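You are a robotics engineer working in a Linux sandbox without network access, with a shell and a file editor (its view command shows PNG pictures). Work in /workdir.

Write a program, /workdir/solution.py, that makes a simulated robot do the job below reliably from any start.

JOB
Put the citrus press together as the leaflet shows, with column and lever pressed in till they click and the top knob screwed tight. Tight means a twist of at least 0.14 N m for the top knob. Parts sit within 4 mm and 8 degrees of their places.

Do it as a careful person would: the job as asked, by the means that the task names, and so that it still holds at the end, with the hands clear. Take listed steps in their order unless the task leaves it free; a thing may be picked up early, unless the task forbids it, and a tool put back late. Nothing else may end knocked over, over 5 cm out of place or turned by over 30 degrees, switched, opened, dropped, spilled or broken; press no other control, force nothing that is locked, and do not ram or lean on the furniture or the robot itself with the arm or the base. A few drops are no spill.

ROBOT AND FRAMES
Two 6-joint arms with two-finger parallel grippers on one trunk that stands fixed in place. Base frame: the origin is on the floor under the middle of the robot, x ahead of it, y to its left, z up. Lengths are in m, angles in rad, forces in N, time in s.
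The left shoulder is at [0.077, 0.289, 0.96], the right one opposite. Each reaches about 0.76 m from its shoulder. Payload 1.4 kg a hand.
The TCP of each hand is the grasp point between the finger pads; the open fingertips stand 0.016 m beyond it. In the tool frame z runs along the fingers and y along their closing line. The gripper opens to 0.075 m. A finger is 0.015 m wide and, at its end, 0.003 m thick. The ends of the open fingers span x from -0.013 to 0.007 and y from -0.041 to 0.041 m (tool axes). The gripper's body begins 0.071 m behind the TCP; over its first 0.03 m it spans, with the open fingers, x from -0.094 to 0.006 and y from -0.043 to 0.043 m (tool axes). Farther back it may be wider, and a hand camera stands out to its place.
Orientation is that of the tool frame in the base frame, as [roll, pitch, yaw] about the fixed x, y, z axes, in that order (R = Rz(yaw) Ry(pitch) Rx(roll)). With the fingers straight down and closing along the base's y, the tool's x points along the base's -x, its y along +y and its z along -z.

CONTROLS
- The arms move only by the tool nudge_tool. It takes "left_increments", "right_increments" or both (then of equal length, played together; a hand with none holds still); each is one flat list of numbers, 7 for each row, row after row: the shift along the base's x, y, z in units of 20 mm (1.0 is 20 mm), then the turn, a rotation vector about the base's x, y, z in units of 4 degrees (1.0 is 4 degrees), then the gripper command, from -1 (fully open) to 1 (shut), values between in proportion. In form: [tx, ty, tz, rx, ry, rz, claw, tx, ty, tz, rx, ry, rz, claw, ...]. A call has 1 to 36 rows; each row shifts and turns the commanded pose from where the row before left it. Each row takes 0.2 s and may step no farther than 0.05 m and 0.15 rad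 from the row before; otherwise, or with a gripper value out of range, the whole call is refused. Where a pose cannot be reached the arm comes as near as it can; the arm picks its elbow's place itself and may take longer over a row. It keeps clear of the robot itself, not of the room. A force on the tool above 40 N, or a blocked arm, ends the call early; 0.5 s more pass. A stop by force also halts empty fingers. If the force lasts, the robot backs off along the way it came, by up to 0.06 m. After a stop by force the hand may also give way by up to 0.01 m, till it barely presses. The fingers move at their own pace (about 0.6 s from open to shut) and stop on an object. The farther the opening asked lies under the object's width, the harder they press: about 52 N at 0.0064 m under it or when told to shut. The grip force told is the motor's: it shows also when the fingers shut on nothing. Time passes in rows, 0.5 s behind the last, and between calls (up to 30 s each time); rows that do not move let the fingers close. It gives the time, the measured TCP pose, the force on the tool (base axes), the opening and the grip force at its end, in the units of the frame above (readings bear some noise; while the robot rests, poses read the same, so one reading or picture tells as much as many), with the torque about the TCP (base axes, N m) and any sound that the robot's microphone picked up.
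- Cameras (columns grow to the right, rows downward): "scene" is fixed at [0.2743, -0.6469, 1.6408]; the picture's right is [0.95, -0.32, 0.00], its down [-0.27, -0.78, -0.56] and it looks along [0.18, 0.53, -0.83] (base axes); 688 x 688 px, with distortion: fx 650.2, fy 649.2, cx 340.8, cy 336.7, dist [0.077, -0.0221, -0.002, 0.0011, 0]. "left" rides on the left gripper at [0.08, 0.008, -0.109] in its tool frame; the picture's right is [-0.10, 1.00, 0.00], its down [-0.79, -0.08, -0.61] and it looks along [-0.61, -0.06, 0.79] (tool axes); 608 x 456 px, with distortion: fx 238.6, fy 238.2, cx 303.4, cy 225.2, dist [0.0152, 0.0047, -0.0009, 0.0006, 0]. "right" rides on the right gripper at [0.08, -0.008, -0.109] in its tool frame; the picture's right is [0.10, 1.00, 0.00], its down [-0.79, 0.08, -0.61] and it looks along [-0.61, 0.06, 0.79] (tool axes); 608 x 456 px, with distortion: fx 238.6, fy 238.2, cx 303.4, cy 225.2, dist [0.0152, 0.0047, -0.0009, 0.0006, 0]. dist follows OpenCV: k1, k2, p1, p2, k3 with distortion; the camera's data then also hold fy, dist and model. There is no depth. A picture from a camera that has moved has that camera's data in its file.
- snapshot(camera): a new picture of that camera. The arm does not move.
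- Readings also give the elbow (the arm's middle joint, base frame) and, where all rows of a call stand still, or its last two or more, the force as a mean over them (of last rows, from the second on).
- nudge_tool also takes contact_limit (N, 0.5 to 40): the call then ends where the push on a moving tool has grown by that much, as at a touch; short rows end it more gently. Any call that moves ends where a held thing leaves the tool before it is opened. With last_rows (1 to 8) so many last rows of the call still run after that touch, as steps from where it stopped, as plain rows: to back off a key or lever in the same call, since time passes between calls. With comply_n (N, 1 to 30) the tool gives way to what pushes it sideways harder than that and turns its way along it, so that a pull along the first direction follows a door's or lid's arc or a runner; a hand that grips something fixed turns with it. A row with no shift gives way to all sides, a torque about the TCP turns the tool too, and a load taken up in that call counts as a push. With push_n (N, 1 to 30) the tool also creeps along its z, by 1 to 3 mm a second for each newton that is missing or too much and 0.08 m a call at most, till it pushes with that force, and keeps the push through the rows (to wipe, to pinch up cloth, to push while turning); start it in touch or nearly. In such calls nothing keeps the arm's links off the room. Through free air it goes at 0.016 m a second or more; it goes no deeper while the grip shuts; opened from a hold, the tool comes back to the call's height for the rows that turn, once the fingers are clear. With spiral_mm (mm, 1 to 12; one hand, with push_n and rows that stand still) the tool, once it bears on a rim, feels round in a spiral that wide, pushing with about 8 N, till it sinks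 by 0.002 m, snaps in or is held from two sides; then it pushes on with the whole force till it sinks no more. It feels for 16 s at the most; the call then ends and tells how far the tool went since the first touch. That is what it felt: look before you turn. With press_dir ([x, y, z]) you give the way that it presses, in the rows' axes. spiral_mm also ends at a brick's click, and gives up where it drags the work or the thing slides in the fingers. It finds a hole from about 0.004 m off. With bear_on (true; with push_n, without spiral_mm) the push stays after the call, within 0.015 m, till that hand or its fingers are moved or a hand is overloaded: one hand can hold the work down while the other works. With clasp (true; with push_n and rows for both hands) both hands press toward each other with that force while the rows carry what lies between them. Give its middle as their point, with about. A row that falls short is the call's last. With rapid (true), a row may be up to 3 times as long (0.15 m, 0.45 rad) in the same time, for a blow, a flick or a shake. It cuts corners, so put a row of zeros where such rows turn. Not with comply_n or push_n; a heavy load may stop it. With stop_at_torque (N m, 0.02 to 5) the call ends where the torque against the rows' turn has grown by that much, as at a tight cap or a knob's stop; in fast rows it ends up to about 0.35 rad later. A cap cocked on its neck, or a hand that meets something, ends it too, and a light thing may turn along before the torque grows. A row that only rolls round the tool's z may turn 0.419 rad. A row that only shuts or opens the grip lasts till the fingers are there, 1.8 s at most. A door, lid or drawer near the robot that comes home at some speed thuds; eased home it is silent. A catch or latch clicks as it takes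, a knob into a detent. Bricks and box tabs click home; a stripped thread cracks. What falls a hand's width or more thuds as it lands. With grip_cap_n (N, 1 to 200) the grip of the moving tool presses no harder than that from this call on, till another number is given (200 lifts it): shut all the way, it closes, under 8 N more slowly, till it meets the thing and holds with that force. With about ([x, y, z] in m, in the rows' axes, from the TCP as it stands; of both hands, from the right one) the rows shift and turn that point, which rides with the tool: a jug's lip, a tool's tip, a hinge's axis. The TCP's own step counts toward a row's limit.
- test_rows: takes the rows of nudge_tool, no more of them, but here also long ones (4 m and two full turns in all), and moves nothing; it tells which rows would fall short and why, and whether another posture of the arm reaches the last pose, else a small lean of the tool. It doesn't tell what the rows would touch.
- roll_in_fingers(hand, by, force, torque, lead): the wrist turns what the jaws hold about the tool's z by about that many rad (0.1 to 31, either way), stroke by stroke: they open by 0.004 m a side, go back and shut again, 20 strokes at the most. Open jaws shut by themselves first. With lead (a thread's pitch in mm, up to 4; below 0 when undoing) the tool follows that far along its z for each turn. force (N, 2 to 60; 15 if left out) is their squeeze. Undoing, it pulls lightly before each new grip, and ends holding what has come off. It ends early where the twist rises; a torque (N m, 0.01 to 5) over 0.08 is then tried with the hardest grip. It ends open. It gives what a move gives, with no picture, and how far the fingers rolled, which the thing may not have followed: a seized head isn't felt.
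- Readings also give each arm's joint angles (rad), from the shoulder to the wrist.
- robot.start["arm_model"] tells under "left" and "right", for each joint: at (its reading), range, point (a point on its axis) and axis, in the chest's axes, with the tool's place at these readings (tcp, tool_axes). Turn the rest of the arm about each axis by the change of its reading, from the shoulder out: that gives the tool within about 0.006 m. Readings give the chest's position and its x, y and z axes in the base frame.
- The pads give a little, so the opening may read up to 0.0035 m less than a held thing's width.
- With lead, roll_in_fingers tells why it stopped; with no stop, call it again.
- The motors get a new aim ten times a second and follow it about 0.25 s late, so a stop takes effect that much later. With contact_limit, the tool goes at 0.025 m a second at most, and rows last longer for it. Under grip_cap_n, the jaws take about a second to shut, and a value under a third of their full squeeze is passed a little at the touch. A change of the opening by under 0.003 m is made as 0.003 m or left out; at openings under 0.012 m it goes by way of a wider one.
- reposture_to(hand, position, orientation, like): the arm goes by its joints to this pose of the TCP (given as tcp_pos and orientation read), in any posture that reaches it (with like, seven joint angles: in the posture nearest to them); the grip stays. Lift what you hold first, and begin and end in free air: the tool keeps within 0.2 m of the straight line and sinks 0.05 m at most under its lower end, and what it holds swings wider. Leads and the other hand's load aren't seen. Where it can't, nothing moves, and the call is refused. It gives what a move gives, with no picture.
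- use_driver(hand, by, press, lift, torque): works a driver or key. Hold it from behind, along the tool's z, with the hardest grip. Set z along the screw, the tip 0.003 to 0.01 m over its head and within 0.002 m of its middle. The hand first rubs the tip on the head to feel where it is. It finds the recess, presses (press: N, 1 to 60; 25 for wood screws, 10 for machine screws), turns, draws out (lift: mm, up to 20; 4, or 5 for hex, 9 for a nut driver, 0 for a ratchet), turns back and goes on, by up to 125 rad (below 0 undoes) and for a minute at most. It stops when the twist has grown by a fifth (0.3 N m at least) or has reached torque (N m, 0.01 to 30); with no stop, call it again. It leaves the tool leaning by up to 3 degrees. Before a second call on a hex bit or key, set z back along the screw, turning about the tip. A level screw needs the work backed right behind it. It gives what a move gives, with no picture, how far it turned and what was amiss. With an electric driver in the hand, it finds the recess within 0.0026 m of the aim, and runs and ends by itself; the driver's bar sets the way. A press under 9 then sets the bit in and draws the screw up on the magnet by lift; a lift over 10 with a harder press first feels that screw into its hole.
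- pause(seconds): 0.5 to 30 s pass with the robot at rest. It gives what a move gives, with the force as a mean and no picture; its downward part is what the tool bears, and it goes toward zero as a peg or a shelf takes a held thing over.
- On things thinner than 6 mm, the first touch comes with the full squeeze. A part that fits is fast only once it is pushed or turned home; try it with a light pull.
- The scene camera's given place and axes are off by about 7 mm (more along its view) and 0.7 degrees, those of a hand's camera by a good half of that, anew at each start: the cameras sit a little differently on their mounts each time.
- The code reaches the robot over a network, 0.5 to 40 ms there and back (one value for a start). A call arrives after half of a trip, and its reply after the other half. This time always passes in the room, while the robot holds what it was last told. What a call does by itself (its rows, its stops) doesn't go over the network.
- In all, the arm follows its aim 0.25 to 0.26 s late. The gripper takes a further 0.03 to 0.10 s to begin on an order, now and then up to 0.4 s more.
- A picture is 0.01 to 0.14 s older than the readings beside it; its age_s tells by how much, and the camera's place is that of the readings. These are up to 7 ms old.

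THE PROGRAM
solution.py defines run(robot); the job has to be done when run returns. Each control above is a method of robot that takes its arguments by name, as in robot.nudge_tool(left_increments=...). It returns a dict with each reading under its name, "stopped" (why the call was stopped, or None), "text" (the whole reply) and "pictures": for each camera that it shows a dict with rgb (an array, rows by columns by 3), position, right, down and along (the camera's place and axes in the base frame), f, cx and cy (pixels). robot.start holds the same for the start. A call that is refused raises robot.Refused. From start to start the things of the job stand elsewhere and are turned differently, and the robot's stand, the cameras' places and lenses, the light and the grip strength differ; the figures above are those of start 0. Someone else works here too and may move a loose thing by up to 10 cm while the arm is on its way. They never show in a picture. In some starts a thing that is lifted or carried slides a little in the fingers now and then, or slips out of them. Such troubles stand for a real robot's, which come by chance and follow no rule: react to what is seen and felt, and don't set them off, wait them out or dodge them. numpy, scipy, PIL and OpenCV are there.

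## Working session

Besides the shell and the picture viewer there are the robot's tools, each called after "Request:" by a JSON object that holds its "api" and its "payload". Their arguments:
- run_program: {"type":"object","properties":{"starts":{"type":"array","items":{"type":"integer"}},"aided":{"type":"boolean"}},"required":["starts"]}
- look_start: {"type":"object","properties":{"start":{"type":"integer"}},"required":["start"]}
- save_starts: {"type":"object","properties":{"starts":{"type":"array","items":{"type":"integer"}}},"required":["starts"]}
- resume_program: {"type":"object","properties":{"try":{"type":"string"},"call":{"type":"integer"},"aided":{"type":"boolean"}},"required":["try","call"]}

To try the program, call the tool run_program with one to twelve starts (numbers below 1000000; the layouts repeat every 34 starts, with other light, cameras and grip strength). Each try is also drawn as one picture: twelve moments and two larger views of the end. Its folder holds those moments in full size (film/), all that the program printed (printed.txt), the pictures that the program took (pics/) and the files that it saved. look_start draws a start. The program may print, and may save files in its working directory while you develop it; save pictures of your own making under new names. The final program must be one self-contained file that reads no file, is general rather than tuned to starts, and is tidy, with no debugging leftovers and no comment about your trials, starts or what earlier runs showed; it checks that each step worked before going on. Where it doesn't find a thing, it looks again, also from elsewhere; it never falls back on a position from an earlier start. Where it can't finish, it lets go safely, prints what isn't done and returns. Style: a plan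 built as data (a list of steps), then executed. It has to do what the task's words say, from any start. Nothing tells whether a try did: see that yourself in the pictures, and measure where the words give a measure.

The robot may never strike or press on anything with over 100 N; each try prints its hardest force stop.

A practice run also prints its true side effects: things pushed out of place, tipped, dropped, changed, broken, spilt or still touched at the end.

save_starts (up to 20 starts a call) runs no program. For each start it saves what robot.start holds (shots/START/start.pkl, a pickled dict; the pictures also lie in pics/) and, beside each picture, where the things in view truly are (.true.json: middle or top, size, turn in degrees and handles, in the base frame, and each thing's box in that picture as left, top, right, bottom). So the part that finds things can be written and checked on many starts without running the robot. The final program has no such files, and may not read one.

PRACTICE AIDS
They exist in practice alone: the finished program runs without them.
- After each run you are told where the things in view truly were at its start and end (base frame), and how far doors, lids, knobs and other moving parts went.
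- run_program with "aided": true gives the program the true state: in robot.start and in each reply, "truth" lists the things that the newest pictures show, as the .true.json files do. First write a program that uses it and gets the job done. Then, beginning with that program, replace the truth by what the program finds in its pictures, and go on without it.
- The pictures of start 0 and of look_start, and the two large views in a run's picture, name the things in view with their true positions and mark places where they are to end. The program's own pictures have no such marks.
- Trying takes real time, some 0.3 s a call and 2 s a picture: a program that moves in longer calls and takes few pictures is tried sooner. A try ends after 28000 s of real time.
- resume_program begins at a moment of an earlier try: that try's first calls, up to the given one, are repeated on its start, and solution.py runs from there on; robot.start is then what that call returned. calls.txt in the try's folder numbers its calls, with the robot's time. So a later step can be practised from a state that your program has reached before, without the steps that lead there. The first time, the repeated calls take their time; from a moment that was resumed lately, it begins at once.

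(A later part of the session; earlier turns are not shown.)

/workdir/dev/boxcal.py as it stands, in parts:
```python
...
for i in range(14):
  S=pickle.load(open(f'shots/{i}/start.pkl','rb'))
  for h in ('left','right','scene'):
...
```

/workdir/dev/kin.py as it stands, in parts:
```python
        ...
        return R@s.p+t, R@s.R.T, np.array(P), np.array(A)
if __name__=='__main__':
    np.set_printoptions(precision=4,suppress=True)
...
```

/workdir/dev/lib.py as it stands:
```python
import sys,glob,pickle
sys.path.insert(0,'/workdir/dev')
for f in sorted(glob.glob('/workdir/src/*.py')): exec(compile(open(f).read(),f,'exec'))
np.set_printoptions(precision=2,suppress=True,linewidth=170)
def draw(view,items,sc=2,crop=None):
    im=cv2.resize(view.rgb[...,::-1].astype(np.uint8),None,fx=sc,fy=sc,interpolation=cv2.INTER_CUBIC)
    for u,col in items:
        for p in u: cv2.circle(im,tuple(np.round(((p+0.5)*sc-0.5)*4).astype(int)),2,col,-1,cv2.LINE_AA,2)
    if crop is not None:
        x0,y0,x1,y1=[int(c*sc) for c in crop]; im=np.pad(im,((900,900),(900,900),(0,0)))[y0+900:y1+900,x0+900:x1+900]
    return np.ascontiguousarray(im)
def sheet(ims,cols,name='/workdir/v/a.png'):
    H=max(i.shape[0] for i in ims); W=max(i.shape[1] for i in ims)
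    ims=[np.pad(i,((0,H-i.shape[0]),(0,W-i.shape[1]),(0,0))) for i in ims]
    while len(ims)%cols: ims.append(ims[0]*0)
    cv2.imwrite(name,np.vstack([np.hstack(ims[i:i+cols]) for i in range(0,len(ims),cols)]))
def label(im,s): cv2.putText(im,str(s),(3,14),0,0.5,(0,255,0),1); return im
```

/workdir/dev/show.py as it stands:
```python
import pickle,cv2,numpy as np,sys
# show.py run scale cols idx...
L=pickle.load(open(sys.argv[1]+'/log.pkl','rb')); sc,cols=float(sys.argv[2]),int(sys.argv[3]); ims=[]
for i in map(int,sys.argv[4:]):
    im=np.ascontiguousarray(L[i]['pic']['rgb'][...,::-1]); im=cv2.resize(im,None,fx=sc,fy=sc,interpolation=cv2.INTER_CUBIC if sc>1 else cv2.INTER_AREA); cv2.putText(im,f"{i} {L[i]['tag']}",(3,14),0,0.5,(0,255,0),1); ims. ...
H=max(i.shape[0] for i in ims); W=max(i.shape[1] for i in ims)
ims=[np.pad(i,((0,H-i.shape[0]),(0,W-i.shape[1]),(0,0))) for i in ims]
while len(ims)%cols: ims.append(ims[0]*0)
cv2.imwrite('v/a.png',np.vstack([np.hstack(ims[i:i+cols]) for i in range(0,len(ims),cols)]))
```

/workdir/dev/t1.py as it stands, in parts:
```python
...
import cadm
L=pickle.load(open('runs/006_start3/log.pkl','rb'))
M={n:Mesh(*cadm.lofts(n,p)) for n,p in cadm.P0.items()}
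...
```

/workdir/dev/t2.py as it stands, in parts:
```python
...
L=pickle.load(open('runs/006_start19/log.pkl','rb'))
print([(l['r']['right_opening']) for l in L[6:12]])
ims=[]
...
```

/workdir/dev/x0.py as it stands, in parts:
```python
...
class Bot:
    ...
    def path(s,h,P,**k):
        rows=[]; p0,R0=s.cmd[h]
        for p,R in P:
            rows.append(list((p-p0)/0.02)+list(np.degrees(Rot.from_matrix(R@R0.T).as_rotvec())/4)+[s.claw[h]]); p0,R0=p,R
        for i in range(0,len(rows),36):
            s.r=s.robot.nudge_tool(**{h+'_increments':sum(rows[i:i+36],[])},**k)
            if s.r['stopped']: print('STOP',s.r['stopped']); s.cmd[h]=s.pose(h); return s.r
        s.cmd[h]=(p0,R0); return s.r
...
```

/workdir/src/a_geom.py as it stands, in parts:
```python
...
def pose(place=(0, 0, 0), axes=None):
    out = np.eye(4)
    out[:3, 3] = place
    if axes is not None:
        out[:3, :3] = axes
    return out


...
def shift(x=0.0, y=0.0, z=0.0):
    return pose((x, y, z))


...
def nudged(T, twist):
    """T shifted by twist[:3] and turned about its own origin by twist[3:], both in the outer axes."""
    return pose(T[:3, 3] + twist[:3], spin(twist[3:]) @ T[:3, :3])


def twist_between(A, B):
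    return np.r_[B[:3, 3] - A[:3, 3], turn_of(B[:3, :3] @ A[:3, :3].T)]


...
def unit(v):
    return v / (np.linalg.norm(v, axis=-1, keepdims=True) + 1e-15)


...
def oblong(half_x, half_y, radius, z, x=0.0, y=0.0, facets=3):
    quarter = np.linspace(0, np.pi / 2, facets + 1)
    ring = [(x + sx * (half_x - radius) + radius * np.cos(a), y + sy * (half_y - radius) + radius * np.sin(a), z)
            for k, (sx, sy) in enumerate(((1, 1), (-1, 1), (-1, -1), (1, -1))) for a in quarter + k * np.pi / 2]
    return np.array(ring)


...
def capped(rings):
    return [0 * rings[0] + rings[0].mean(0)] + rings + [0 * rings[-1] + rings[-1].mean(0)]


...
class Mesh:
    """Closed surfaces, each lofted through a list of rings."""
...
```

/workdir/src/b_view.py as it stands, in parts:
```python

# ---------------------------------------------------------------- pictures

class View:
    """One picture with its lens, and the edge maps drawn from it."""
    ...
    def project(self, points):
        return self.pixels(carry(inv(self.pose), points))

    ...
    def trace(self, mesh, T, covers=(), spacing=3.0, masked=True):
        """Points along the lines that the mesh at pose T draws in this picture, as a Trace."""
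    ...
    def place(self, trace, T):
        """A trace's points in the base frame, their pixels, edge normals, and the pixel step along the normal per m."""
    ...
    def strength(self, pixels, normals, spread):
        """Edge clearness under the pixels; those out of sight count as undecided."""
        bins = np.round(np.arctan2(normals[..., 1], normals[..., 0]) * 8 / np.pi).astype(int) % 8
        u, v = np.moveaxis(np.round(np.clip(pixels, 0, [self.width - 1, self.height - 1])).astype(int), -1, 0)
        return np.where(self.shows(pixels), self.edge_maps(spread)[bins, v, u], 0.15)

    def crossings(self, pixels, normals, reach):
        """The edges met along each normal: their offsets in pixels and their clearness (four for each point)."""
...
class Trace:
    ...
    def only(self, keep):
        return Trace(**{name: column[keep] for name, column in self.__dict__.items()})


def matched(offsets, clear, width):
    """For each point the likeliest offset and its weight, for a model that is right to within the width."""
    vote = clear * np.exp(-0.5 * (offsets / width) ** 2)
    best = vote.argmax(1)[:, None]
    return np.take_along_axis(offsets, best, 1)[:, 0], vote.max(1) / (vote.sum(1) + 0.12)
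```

View /workdir/v/a.png

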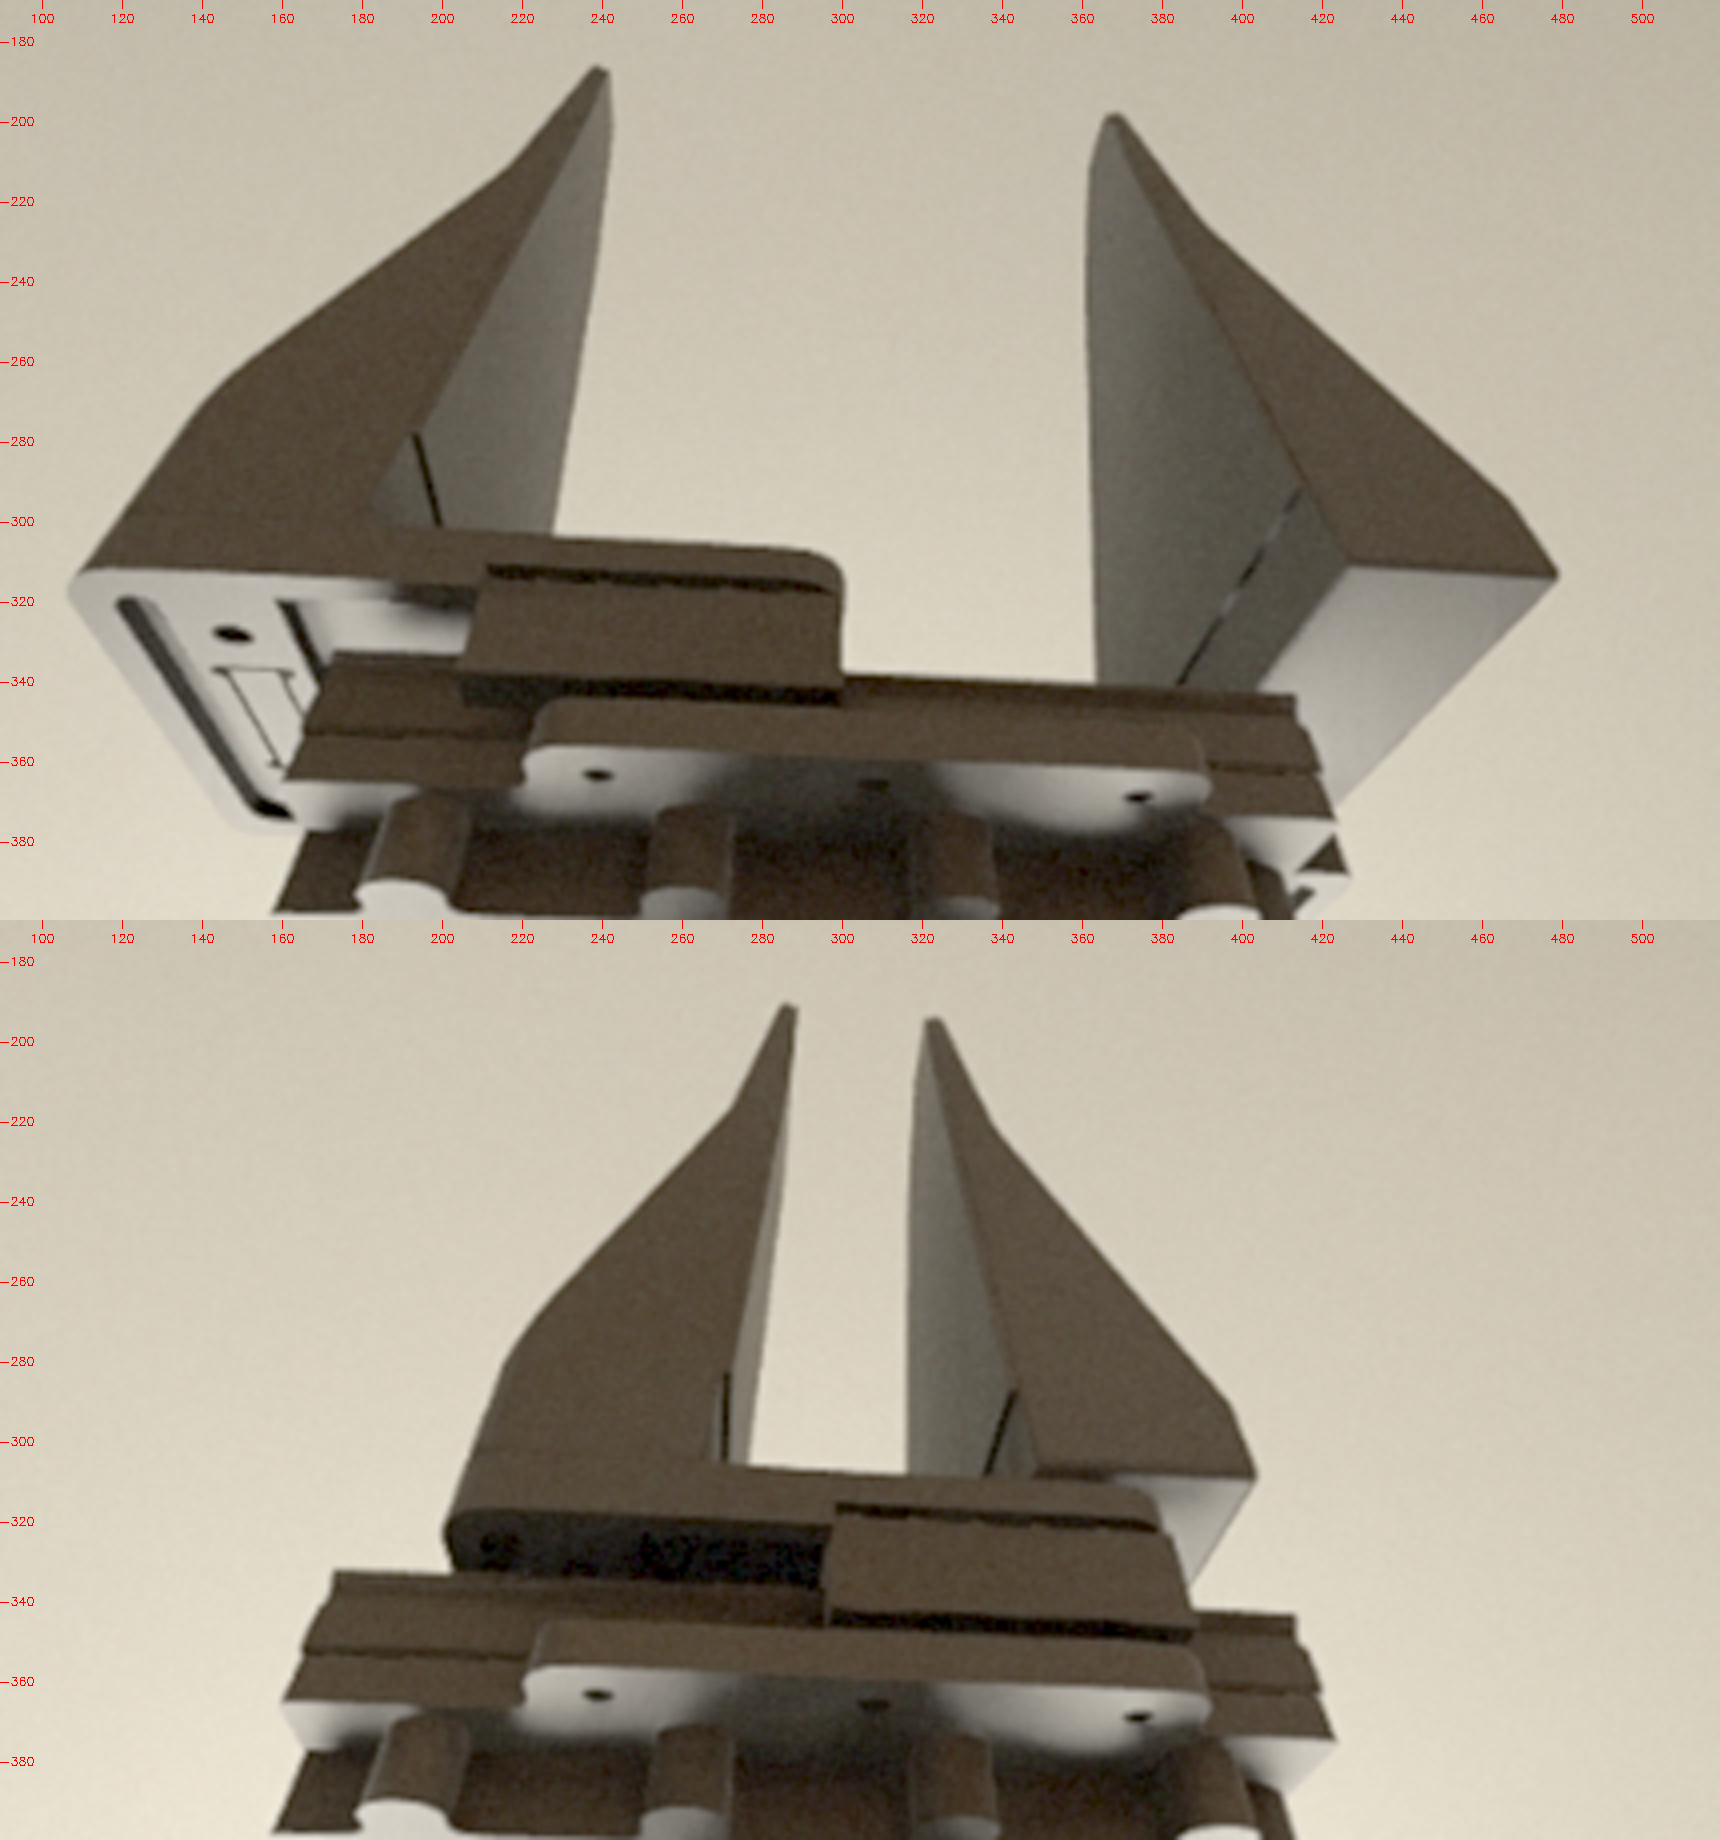

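```bash
cd /workdir; cat > dev/t3.py <<'E'
from lib import *
from scipy.optimize import least_squares
L=pickle.load(open('runs/006_start19/log.pkl','rb'))
l=L[6]; v=View('right',l['pic']); T=pose(l['r']['right_tcp_pos'],Rotation.from_euler('xyz',l['r']['right_orientation']).as_matrix())
v.pose=inv(T)@v.told; print(np.round(v.pose,4).tolist())
pts={'A tip out':(594,66,782,83),'A tip in':(609,71,798,88),'A far':(613,128,795,143),'A k1':(512,166,732,188),'A k2':(215,388,520,415),'A base':(72,585,445,600),'A inb':(362,520,712,545),'A rack':(835,555,1150,570),'A slot':(415,432,726,452),
'B tip in':(1105,116,925,99),'B tip out':(1122,114,941,98),'B far':(1090,170,916,155),'B k1':(1205,228,996,210),'B k2':(1510,500,1230,485),'B base':(1560,575,1257,555),'B inb':(1348,567,1035,550)}
for k,p in pts.items():
    s=-1 if k[0]=='A' else 1; u=np.array(p).reshape(2,2)/4+[89.5,169.5]
    r=least_squares(lambda x:(v.project(np.array([x+[0,s*37.5,0],x+[0,s*9.5,0]])*MM)-u).ravel(),[0,0,-20.])
    print(k,r.x,r.fun.std().round(2))
E
python3 dev/t3.py; python3 dev/show.py runs/006_start19 1 3 16 17 19 20 21 22
```

```text
[[0.0989, -0.7868, -0.6092, 0.0801], [0.9951, 0.0772, 0.0617, -0.0078], [-0.0015, -0.6123, 0.7906, -0.1096], [0.0, 0.0, 0.0, 1.0]]
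A tip out [ 7.94 -2.08 17.3 ] 0.05
A tip in [ 8.05  0.39 16.02] 0.05
A far [-1.52  0.54 15.53] 0.01
A k1 [ 7.   -6.94 -8.84] 0.39
A k2 [  6.81 -23.27 -48.03] 0.74
A base [  6.43 -23.89 -67.49] 0.1
A inb [ 10.22  -3.16 -63.39] 0.56
A rack [  6.63  35.29 -61.48] 0.29
A slot [  8.51  -3.13 -52.72] 0.1
B tip in [ 7.27  0.76 17.  ] 0.15
B tip out [ 8.12  3.06 16.4 ] 0.06
B far [-2.36  0.68 16.11] 0.07
B k1 [ 7.16  8.54 -9.97] 0.14
B k2 [  7.3   26.48 -51.74] 0.32
B base [  8.01  26.   -60.08] 0.05
B inb [  8.72   5.54 -61.29] 0.18
```

View /workdir/v/a.png

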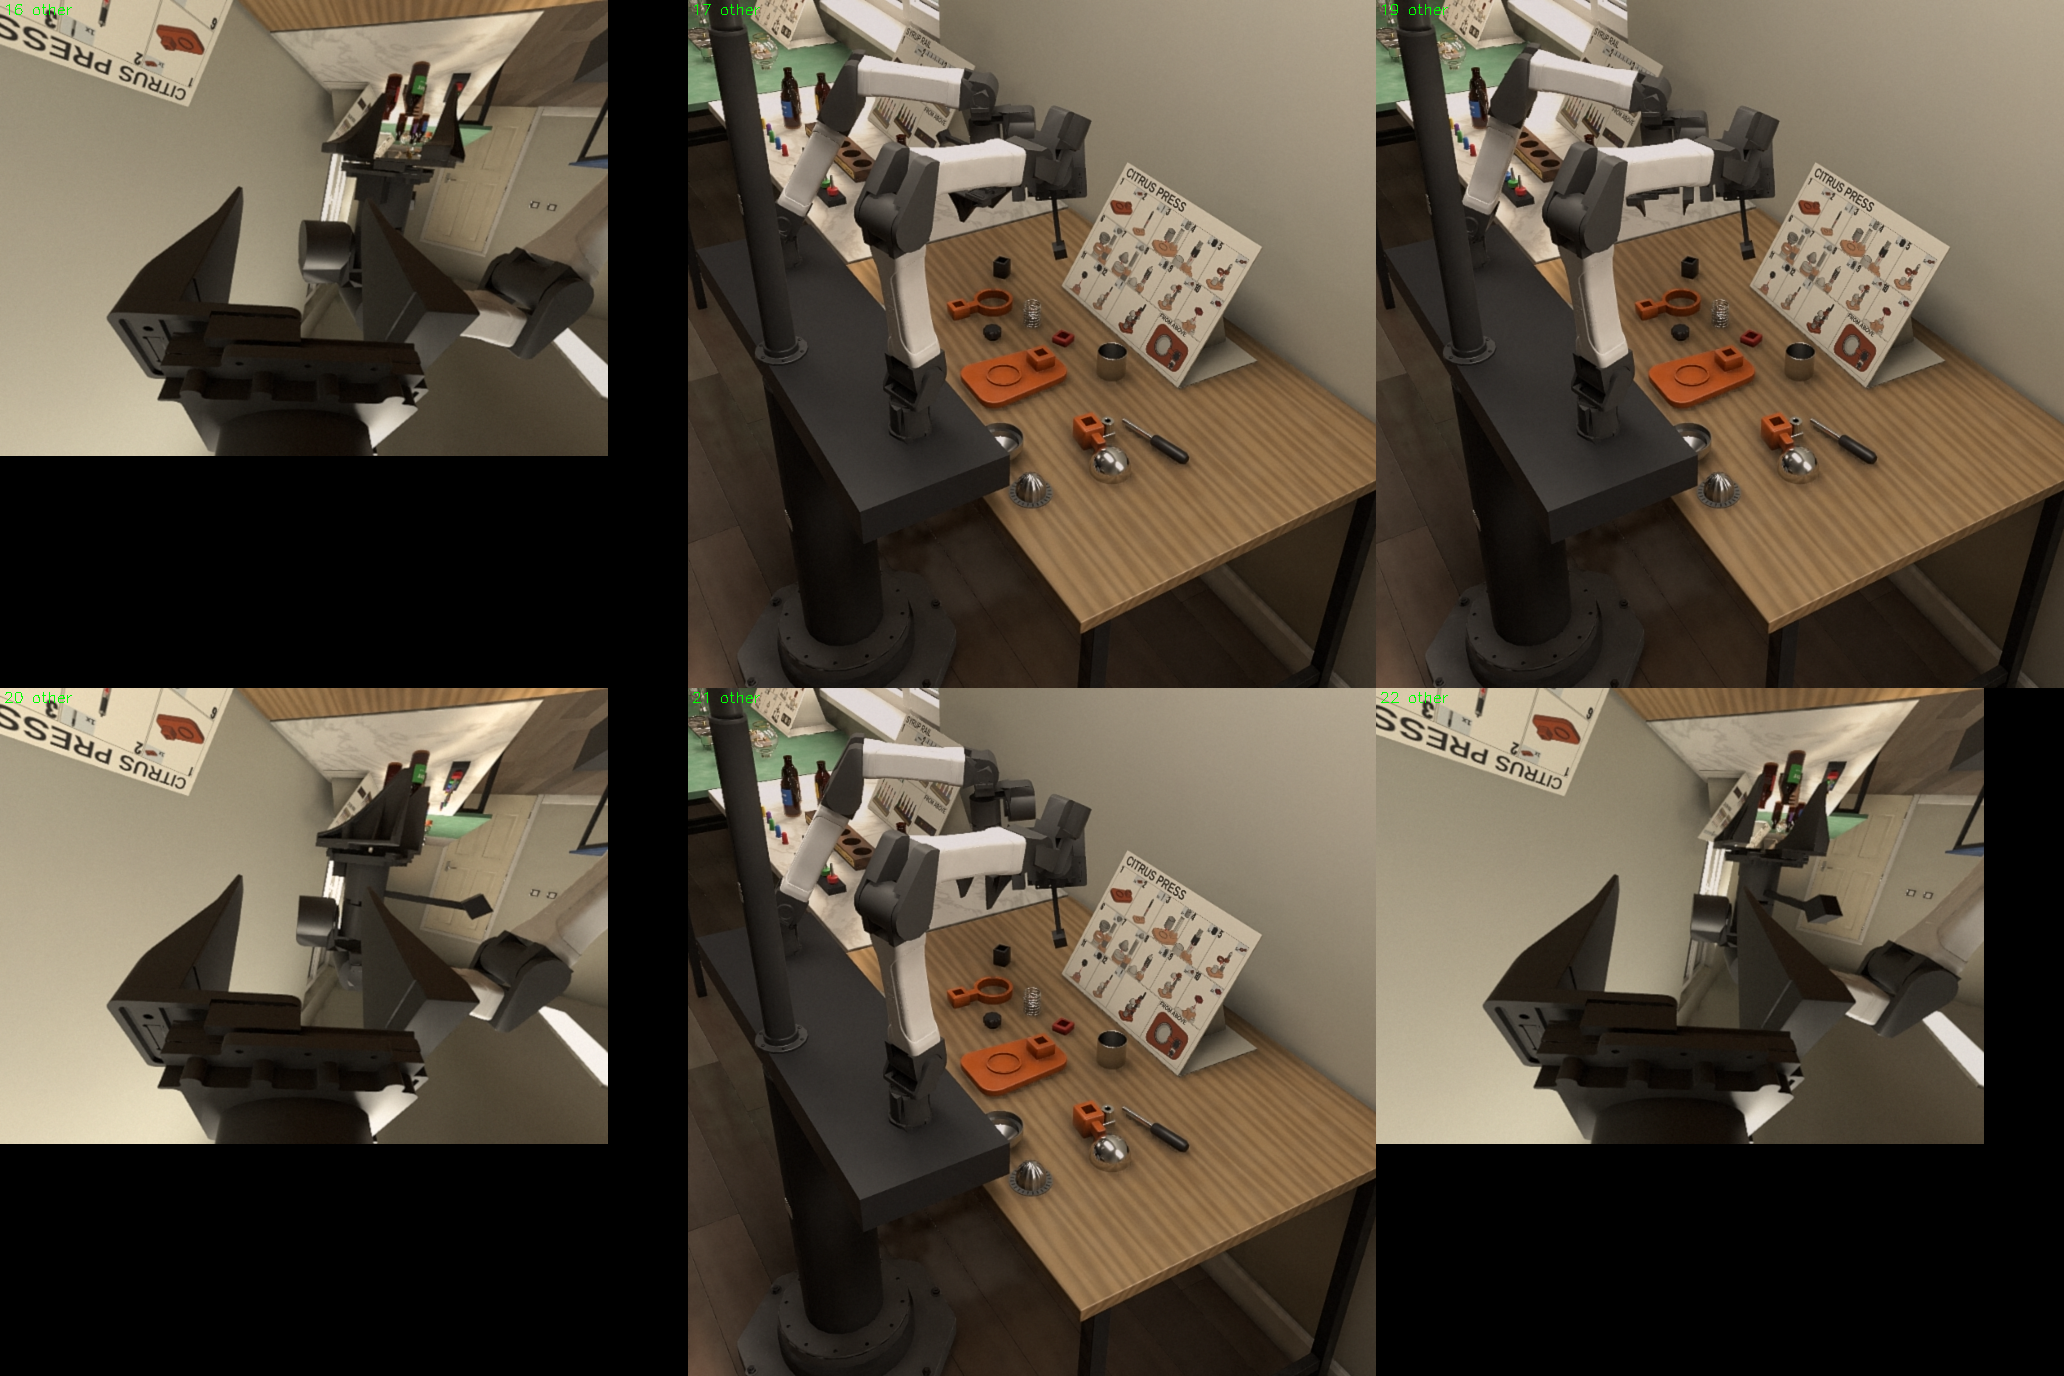

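```bash
cd /workdir; cat > dev/gfit.py <<'E'
from lib import *
G=dict(xf=7,i0=0,i1=0.6,i2=3.4,o0=2.6,o1=7.7,o2=25,o3=25,z0=16,z1=-9.5,z2=-50,z3=-60,b0=-2.5,b1=-15,bm=-29,b2=-55,b3=-85,zr=-61,zs=-68,yr=35,rx=-2,rz=-73,ry=47,oa=24,za=-47)
def lofts(g,mirror):
    def finger(s,rack):
        o2,z2=(g['oa'],g['za']) if rack else (g['o2'],g['z2'])
        zm=-30; om=g['o1']+(o2-g['o1'])*(zm-g['z1'])/(z2-g['z1'])
        inn=lambda z: np.interp(-z,[-g['z0'],-g['z1'],60],[g['i0'],g['i1'],g['i2']])
        rings=[]
        for z,o,b in ((g['zs'] if rack else g['z3'],o2 if rack else g['o3'],g['b3']),(z2,o2,g['b2']),(zm,om,g['bm']),(g['z1'],g['o1'],g['b1']),(g['z0'],g['o0'],g['b0'])):
            r=np.array([(g['xf'],inn(z),z),(g['xf'],o,z),(b,o if z<-55 else inn(z)+2.6,z),(b,inn(z),z)])*[1,s,1]
            rings.append(r if s>0 else r[::-1])
        out=[capped(rings)]
        if rack: out.append(capped([oblong(8,(g['yr']+5)/2,0,z,x=g['xf']-8.2,y=-s*(g['yr']-5)/2,facets=1) for z in (g['zs']-8,g['zr'])]))
        return out
    rail=[capped([oblong(40,g['ry'],0,z,x=g['rx']-40,facets=1) for z in (-110,g['rz'])])]
    return [finger(-1,not mirror),finger(1,mirror),rail]
def nominal(h):
    s=1 if h=='left' else -1
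    al=unit(np.array([-0.6093,-0.0598*s,0.7907])); r=np.array([-0.0976*s,0.9952,0]); r=unit(r-al*(al@r))
    return pose([0.08,0.008*s,-0.109],np.array([r,np.cross(al,r),al]).T)
if __name__=='__main__':
    V=[]
    for run in ('006_start19','006_start3'):
        for l in pickle.load(open(f'runs/{run}/log.pkl','rb'))[:12]: V.append((run+l['cam'],View(l['cam'],l['pic']),l['r'][l['cam']+'_opening']))
    acc={'left':[],'right':[]}
    for i in range(34):
        s=pickle.load(open(f'shots/{i}/start.pkl','rb'))
        for h in HANDS:
            v=View(h,s['pictures'][h]); v.rgb=v.rgb.astype(np.uint8); V.append((f'{i}{h}',v,0.075))
            acc[h].append(twist_between(nominal(h),inv(pose(s[h+'_tcp_pos'],Rotation.from_euler('xyz',s[h+'_orientation']).as_matrix()))@v.told))
    for h in HANDS: print(h,np.mean(acc[h],0)*1e3)
    groups=sorted({g for g,_,_ in V}); X={g:np.zeros(6) for g in groups}; K=list(G); g=dict(G)
    for it,(reach,width) in enumerate([(12,6),(10,4),(8,3),(5,2),(4,1.2),(3,0.8),(3,0.7),(3,0.7)]):
        M={m:[Mesh(*x) for x in lofts(g,m)] for m in (0,1)}
        dV={m:[[ (np.vstack(sum(x,[]))*MM-M[m][j].points)/0.01 for j,x in enumerate(lofts({**g,k:g[k]+0.01},m))] for k in K] for m in (0,1)}
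        n=len(K)+6*len(groups); H=np.zeros((n,n)); b=np.zeros(n); ims=[]; rr=[]
        for vi,(gr,v,op) in enumerate(V):
            v.pose=nudged(nominal(v.camera),X[gr]); m=int(v.camera=='left'); Ts=[shift(y=-op/2),shift(y=op/2),shift()]; items=[]
            for j in range(3):
                tr=v.trace(M[m][j],Ts[j],[(M[m][k],Ts[k]) for k in range(3) if k!=j])
                tr=tr.only((tr.points[:,2]>-0.0745)&((j==2)|(tr.points[:,2]>-0.064)))
                if not len(tr): continue
                W,u,nm,sl=v.place(tr,Ts[j]); r,w=matched(*v.crossings(u,nm,reach),width); items.append((u,(0,255,0))); rr+=list(r[w>0.5])
                Jd=np.array([((d[j][tr.edges[:,0]]*(1-tr.part[:,None])+d[j][tr.edges[:,1]]*tr.part[:,None])*sl).sum(1) for d in dV[m]]).T
                J=np.c_[Jd*(it>1),-sl,-np.cross(W-v.pose[:3,3],sl)]; gi=len(K)+6*groups.index(gr); ix=np.r_[np.arange(len(K)),gi+np.arange(6)]
                H[np.ix_(ix,ix)]+=(J.T*w)@J/4; b[ix]+=(J.T*w)@r/4
            if vi in (0,3,18,21): ims.append(draw(v,items,2,(80,170,530,400)))
        sig=np.r_[[0.02 if k in('z0','i0','xf') else 3 for k in K],np.tile([3e-3]*3+[0.4*DEG]*3,len(groups))]
        x0=np.r_[[g[k]-G[k] for k in K],np.concatenate([X[q] for q in groups])]
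        d=np.linalg.solve(H+np.diag(sig**-2.),b-x0/sig**2)
        for i,k in enumerate(K): g[k]+=d[i]
        for i,q in enumerate(groups): X[q]+=d[len(K)+6*i:][:6]
        print(it,np.std(rr),len(rr))
    print({k:round(float(x),1) for k,x in g.items()})
    for h in HANDS:
        A=np.array([np.r_[nominal(h)[:3,:3].T@X[q][:3]*1e3,nominal(h)[:3,:3].T@X[q][3:]/DEG] for q in groups if q.endswith(h)]); print(h,A.mean(0),A.std(0),abs(A).max(0))
    for q in ('19left','006_start19left','19right','006_start19right','3left','006_start3left','3right','006_start3right'): print(q,X[q][:3]*1e3,X[q][3:]/DEG)
    pickle.dump((g,X),open('dev/gfit.pkl','wb')); sheet(ims,2)
E
python3 dev/gfit.py
```

```text
left [ 0.05 -0.2  -0.25 -0.11 -0.06 -0.25]
right [ 0.15  0.13  0.02 -0.14 -0.05  0.29]
0 4.434315438737801 20962
1 2.6365603775389475 25748
2 2.0876849988529704 27218
3 1.2844721215008827 26653
4 0.8209739655463764 28980
5 0.6301866787691871 27714
6 0.5458100766314528 27166
7 0.5176012578526045 27282
{'xf': 7.0, 'i0': -0.0, 'i1': 0.6, 'i2': 4.3, 'o0': 2.3, 'o1': 7.1, 'o2': 24.1, 'o3': 24.4, 'z0': 16.0, 'z1': -11.1, 'z2': -52.7, 'z3': -60.3, 'b0': -5.3, 'b1': -28.0, 'bm': -46.2, 'b2': -63.9, 'b3': -85.0, 'zr': -61.9, 'zs': -67.9, 'yr': 34.3, 'rx': -4.5, 'rz': -72.5, 'ry': 48.9, 'oa': 22.9, 'za': -49.1}
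left [ 0.45 -0.18 -0.15  0.04 -0.15 -0.11] [1.87 1.61 2.96 0.19 0.21 0.36] [3.97 3.23 8.35 0.77 0.52 1.07]
right [-0.01  0.29  0.18  0.15  0.24  0.17] [1.96 1.51 3.32 0.23 0.32 0.39] [4.01 3.92 6.86 0.73 0.79 1.19]
19left [0.37 1.32 0.22] [ 0.2  -0.11  0.29]
006_start19left [0.38 0.88 0.4 ] [ 0.   -0.12  0.29]
19right [-2.38 -1.97 -0.1 ] [-0.6   0.29 -0.48]
006_start19right [-2.31 -1.93  0.06] [-0.49  0.26 -0.61]
3left [-2.92  3.7   2.21] [ 0.42 -0.07 -0.13]
006_start3left [-2.94  3.23  2.48] [ 0.21 -0.11 -0.18]
3right [-4.48 -1.04  3.02] [ 0.02  0.1  -0.02]
006_start3right [-4.31 -0.11  2.67] [0.85 0.07 0.11]
```

View /workdir/v/a.png

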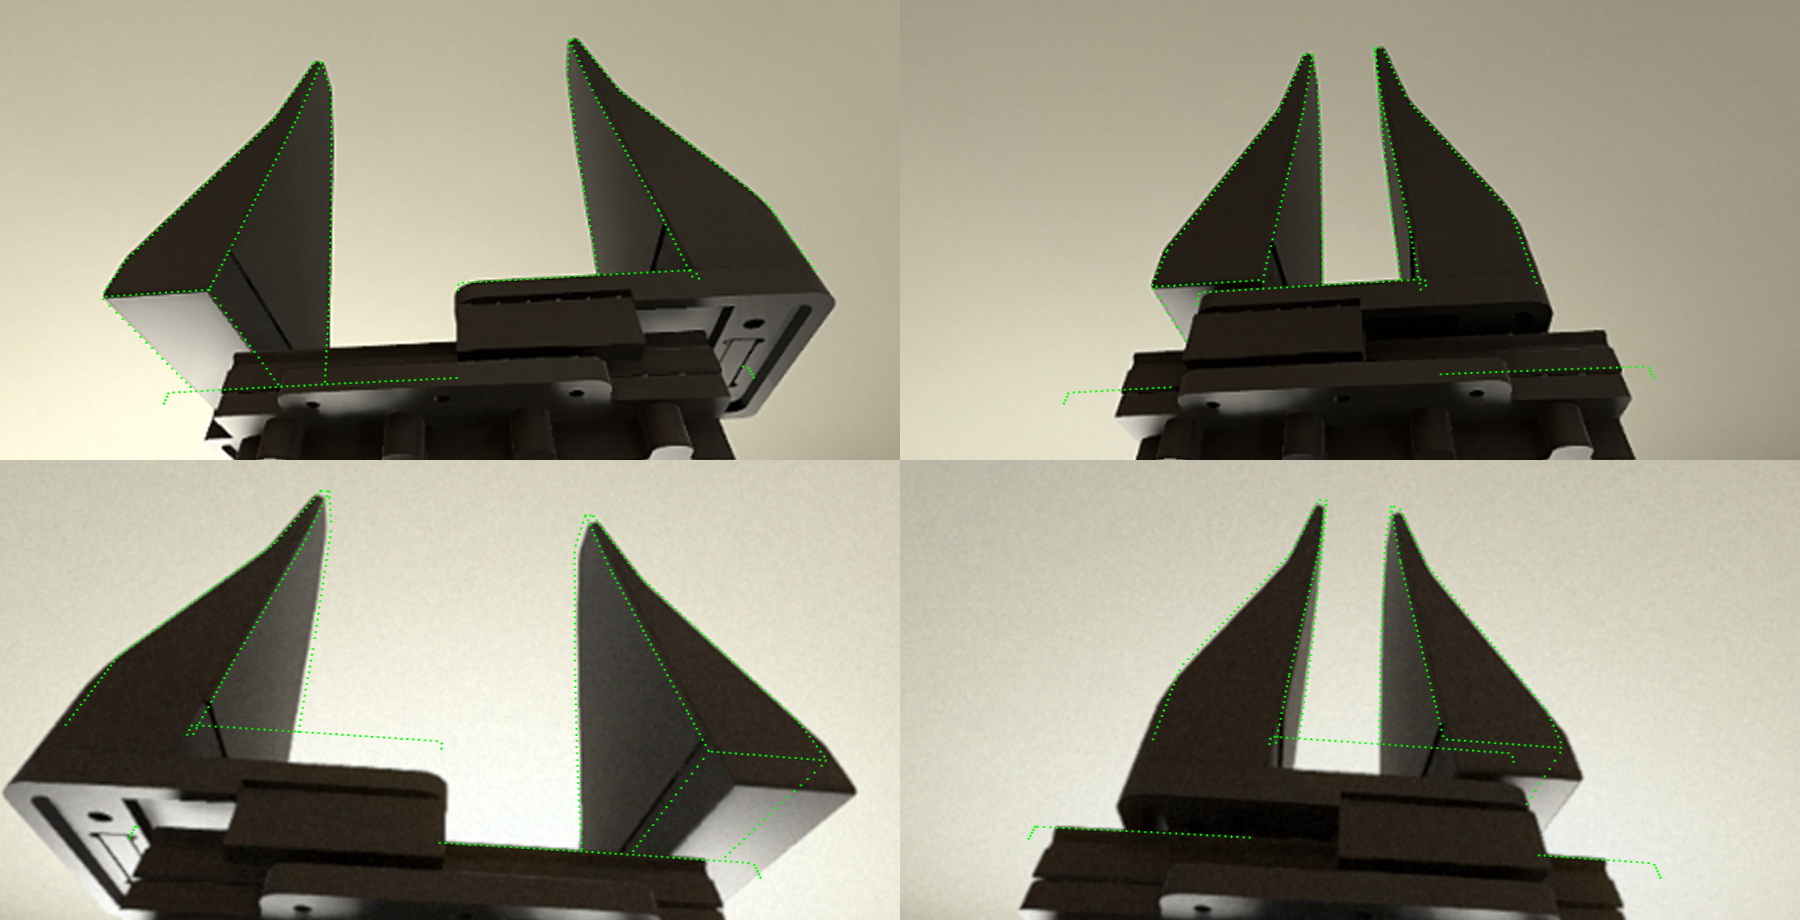

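```bash
cd /workdir; python3 - <<'E'
import sys; sys.path.insert(0,'dev')
from gfit import *
from scipy.optimize import least_squares
g,X=pickle.load(open('dev/gfit.pkl','rb'))
l=pickle.load(open('runs/006_start19/log.pkl','rb'))[6]; v=View('right',l['pic']); v.pose=nudged(nominal('right'),X['006_start19right'])
for hw in (43,45,47,50):
    print(hw,least_squares(lambda x:(v.project(np.array([[x[0],x[2]-hw,x[1]],[x[0],x[2]+hw,x[1]]])*MM)-[[172.8,332],[413.8,343]]).ravel(),[0,-70.,0]).x)
E
python3 - <<'E'
import re
s=open('/workdir/dev/gfit.py').read()
s=s.replace("rx=-2,rz=-73,ry=47","rx=-5,rz=-66,ry=46")
s=s.replace("    for it,(reach,width) in enumerate([(12,6),(10,4),(8,3),(5,2),","""    for gr,v,op in V:
        if op<0.07: continue
        v.pose=nominal(v.camera); m=int(v.camera=='left'); Ms=[Mesh(*x) for x in lofts(g,m)]; Ts=[shift(y=-op/2),shift(y=op/2),shift()]; W=[];N=[]
        for j in range(2):
            tr=v.trace(Ms[j],Ts[j],[(Ms[k],Ts[k]) for k in range(3) if k!=j],5); tr=tr.only(tr.points[:,2]>-0.064); w,u,nm,_=v.place(tr,Ts[j]); W.append(w);N.append(nm)
        W=np.vstack(W);N=np.vstack(N); a=np.arange(-12,12.1,1.5)*MM; D=np.array(list(itertools.product(a,a,a)))
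        sc=v.strength(v.project(W[None]-D[:,None]),N,3).mean(1); X[gr]=np.r_[D[sc.argmax()],0,0,0]; v.maps={}
    for it,(reach,width) in enumerate([(6,3),(6,3),(8,3),(8,3),(5,2),""")
s=s.replace("tr.points[:,2]>-0.0745","tr.points[:,2]>(g['rz']-4)*MM")
open('/workdir/dev/gfit.py','w').write(s)
E
python3 dev/gfit.py
```

```text
43 [ -5.94 -65.56  -2.5 ]
45 [ -9.83 -63.55  -2.15]
47 [-13.72 -61.53  -1.81]
50 [-19.55 -58.5   -1.29]
left [ 0.05 -0.2  -0.25 -0.11 -0.06 -0.25]
right [ 0.15  0.13  0.02 -0.14 -0.05  0.29]
0 1.96861081842895 29767
1 1.6905341189453844 30373
2 1.6550545481137238 30543
3 1.006563104757353 32842
4 0.8053239530206407 35981
5 0.593578143638913 36643
6 0.4948610706323376 36116
7 0.4344521415733664 35557
8 0.4177911057371609 35587
{'xf': 7.0, 'i0': -0.0, 'i1': 0.5, 'i2': 4.8, 'o0': 2.4, 'o1': 7.2, 'o2': 24.3, 'o3': 24.9, 'z0': 16.0, 'z1': -10.6, 'z2': -52.3, 'z3': -60.5, 'b0': -5.2, 'b1': -27.2, 'bm': -46.4, 'b2': -69.8, 'b3': -85.0, 'zr': -62.2, 'zs': -59.8, 'yr': 34.6, 'rx': -2.2, 'rz': -68.2, 'ry': 44.0, 'oa': 23.1, 'za': -48.8}
left [ 0.1  -0.92  0.19  0.12 -0.03 -0.09] [2.7  2.34 4.38 0.18 0.18 0.22] [6.96 6.43 9.25 0.62 0.44 0.51]
right [ 0.28 -0.58  0.54  0.21  0.22  0.06] [2.7  2.29 5.11 0.2  0.2  0.29] [ 5.9   4.69 11.08  0.63  0.76  0.81]
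19left [ 0.81  0.88 -0.4 ] [ 0.12 -0.12  0.16]
006_start19left [ 0.93  0.98 -0.4 ] [ 0.05 -0.16  0.25]
19right [-2.09 -1.26 -0.68] [-0.54  0.37 -0.2 ]
006_start19right [-1.73 -1.98 -0.56] [-0.46  0.17 -0.63]
3left [-2.5   3.19  1.68] [ 0.33 -0.08 -0.33]
006_start3left [-2.28  3.47  1.89] [ 0.18 -0.27 -0.09]
3right [-6.23 -1.31  8.19] [ 0.44  0.39 -0.38]
006_start3right [-6.1  -1.6   8.36] [ 0.55  0.26 -0.62]
```

View /workdir/v/a.png

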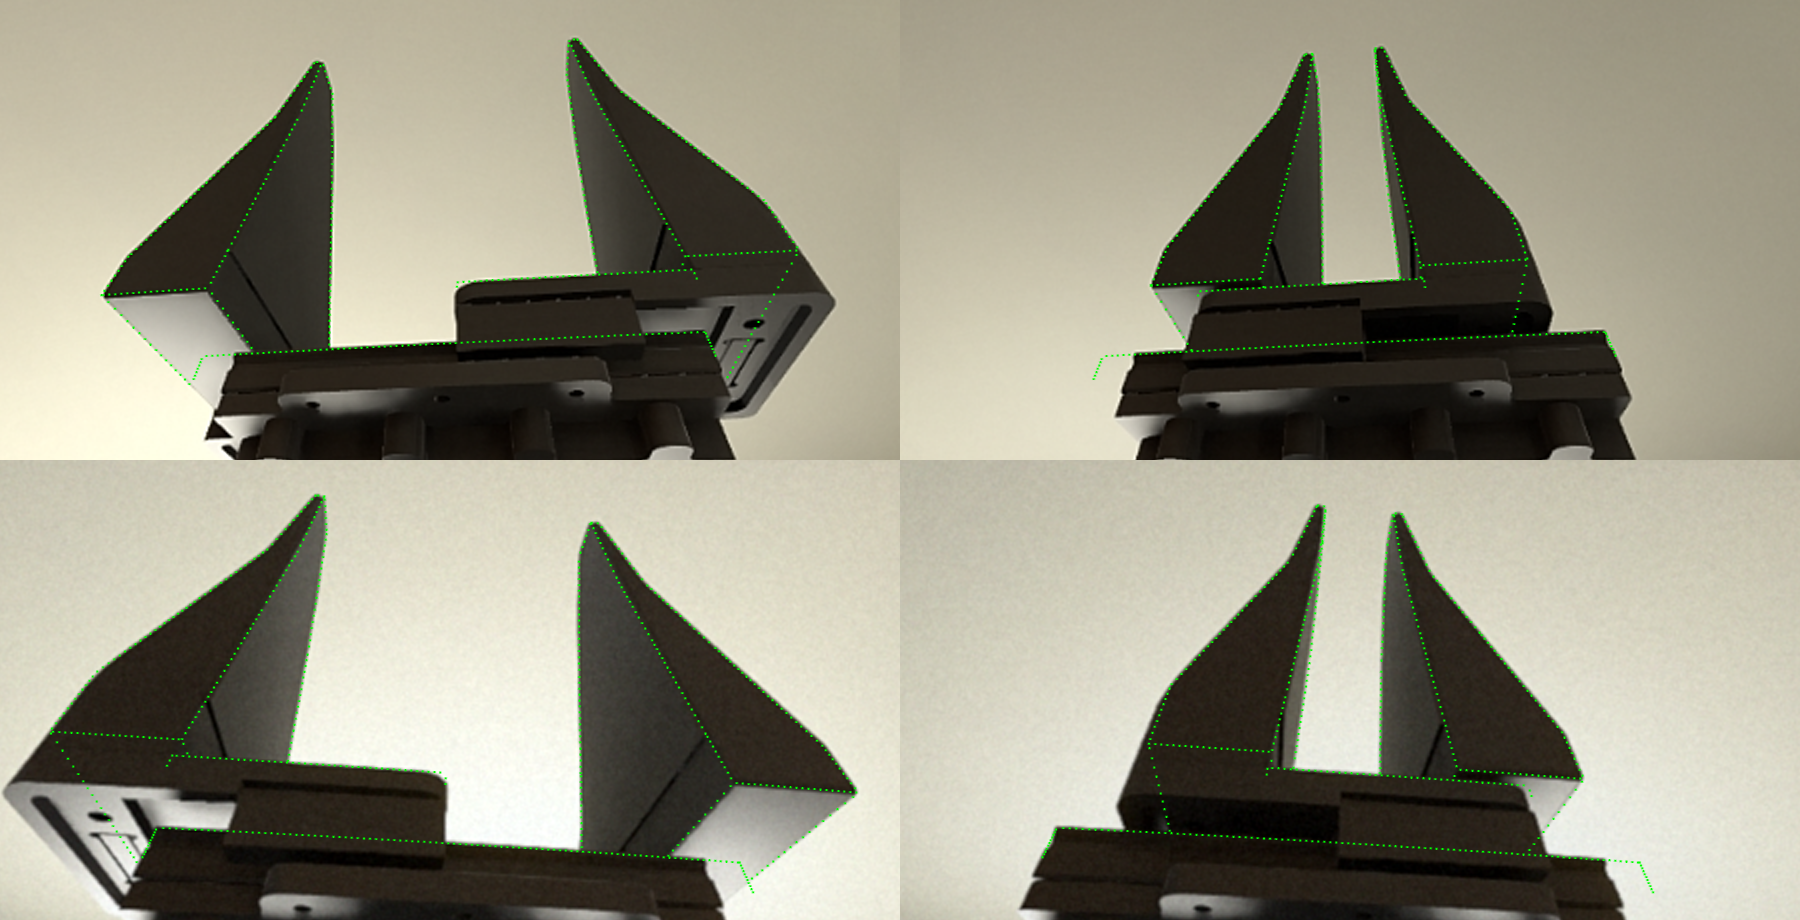

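```bash
cd /workdir; python3 - <<'E'
s=open('/workdir/dev/gfit.py').read()
s=s.replace("rx=-5,rz=-66,ry=46","rx=-2,rz=-68,ry=41,rc=3").replace("x=g['rx']-40,facets","x=g['rx']-40,y=g['rc']*(1 if mirror else -1),facets")
s=s.replace("0.02 if k in('z0','i0','xf') else 3","0.001 if k in('zs','i0','b3') else 0.3 if k in('z0','xf') else 5").replace("zs=-68","zs=-67.5")
s=s.replace("b0=-2.5,b1=-15,bm=-29,b2=-55","b0=-4,b1=-24,bm=-44,b2=-69").replace("i2=3.4","i2=4.7").replace("(3,0.7),(3,0.7)]","(3,0.7),(3,0.7),(3,0.7),(3,0.7)]")
open('/workdir/dev/gfit.py','w').write(s)
E
python3 dev/gfit.py | tail -12
```

```text
10 0.3692789142517019 35718
{'xf': 6.8, 'i0': -0.0, 'i1': 0.5, 'i2': 5.2, 'o0': 2.5, 'o1': 7.3, 'o2': 24.6, 'o3': 25.1, 'z0': 15.9, 'z1': -10.9, 'z2': -52.3, 'z3': -60.5, 'b0': -5.4, 'b1': -27.6, 'bm': -46.9, 'b2': -71.1, 'b3': -85.0, 'zr': -62.4, 'zs': -67.5, 'yr': 34.8, 'rx': -1.2, 'rz': -68.9, 'ry': 40.2, 'rc': 2.9, 'oa': 23.1, 'za': -49.0}
left [-0.26 -0.8   0.1   0.06  0.13 -0.03] [2.69 2.34 4.4  0.17 0.17 0.22] [7.3  6.24 9.37 0.62 0.57 0.44]
right [ 0.58 -0.53  0.62  0.16  0.09  0.01] [2.71 2.39 5.51 0.22 0.2  0.27] [ 6.36  4.57 14.27  0.61  0.56  0.71]
19left [ 0.81  0.59 -0.51] [-0.01 -0.19  0.14]
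006_start19left [ 0.71  0.68 -0.61] [-0.06 -0.1   0.2 ]
19right [-1.99 -0.95 -0.83] [-0.33  0.23 -0.2 ]
006_start19right [-1.92 -1.47 -0.8 ] [-0.29  0.22 -0.51]
3left [-2.49  2.81  1.53] [ 0.16 -0.17 -0.37]
006_start3left [-2.47  3.05  1.65] [ 0.04 -0.21 -0.17]
3right [-6.33 -1.12  8.03] [ 0.52  0.37 -0.36]
006_start3right [-6.38 -1.1   8.01] [ 0.64  0.41 -0.44]
```

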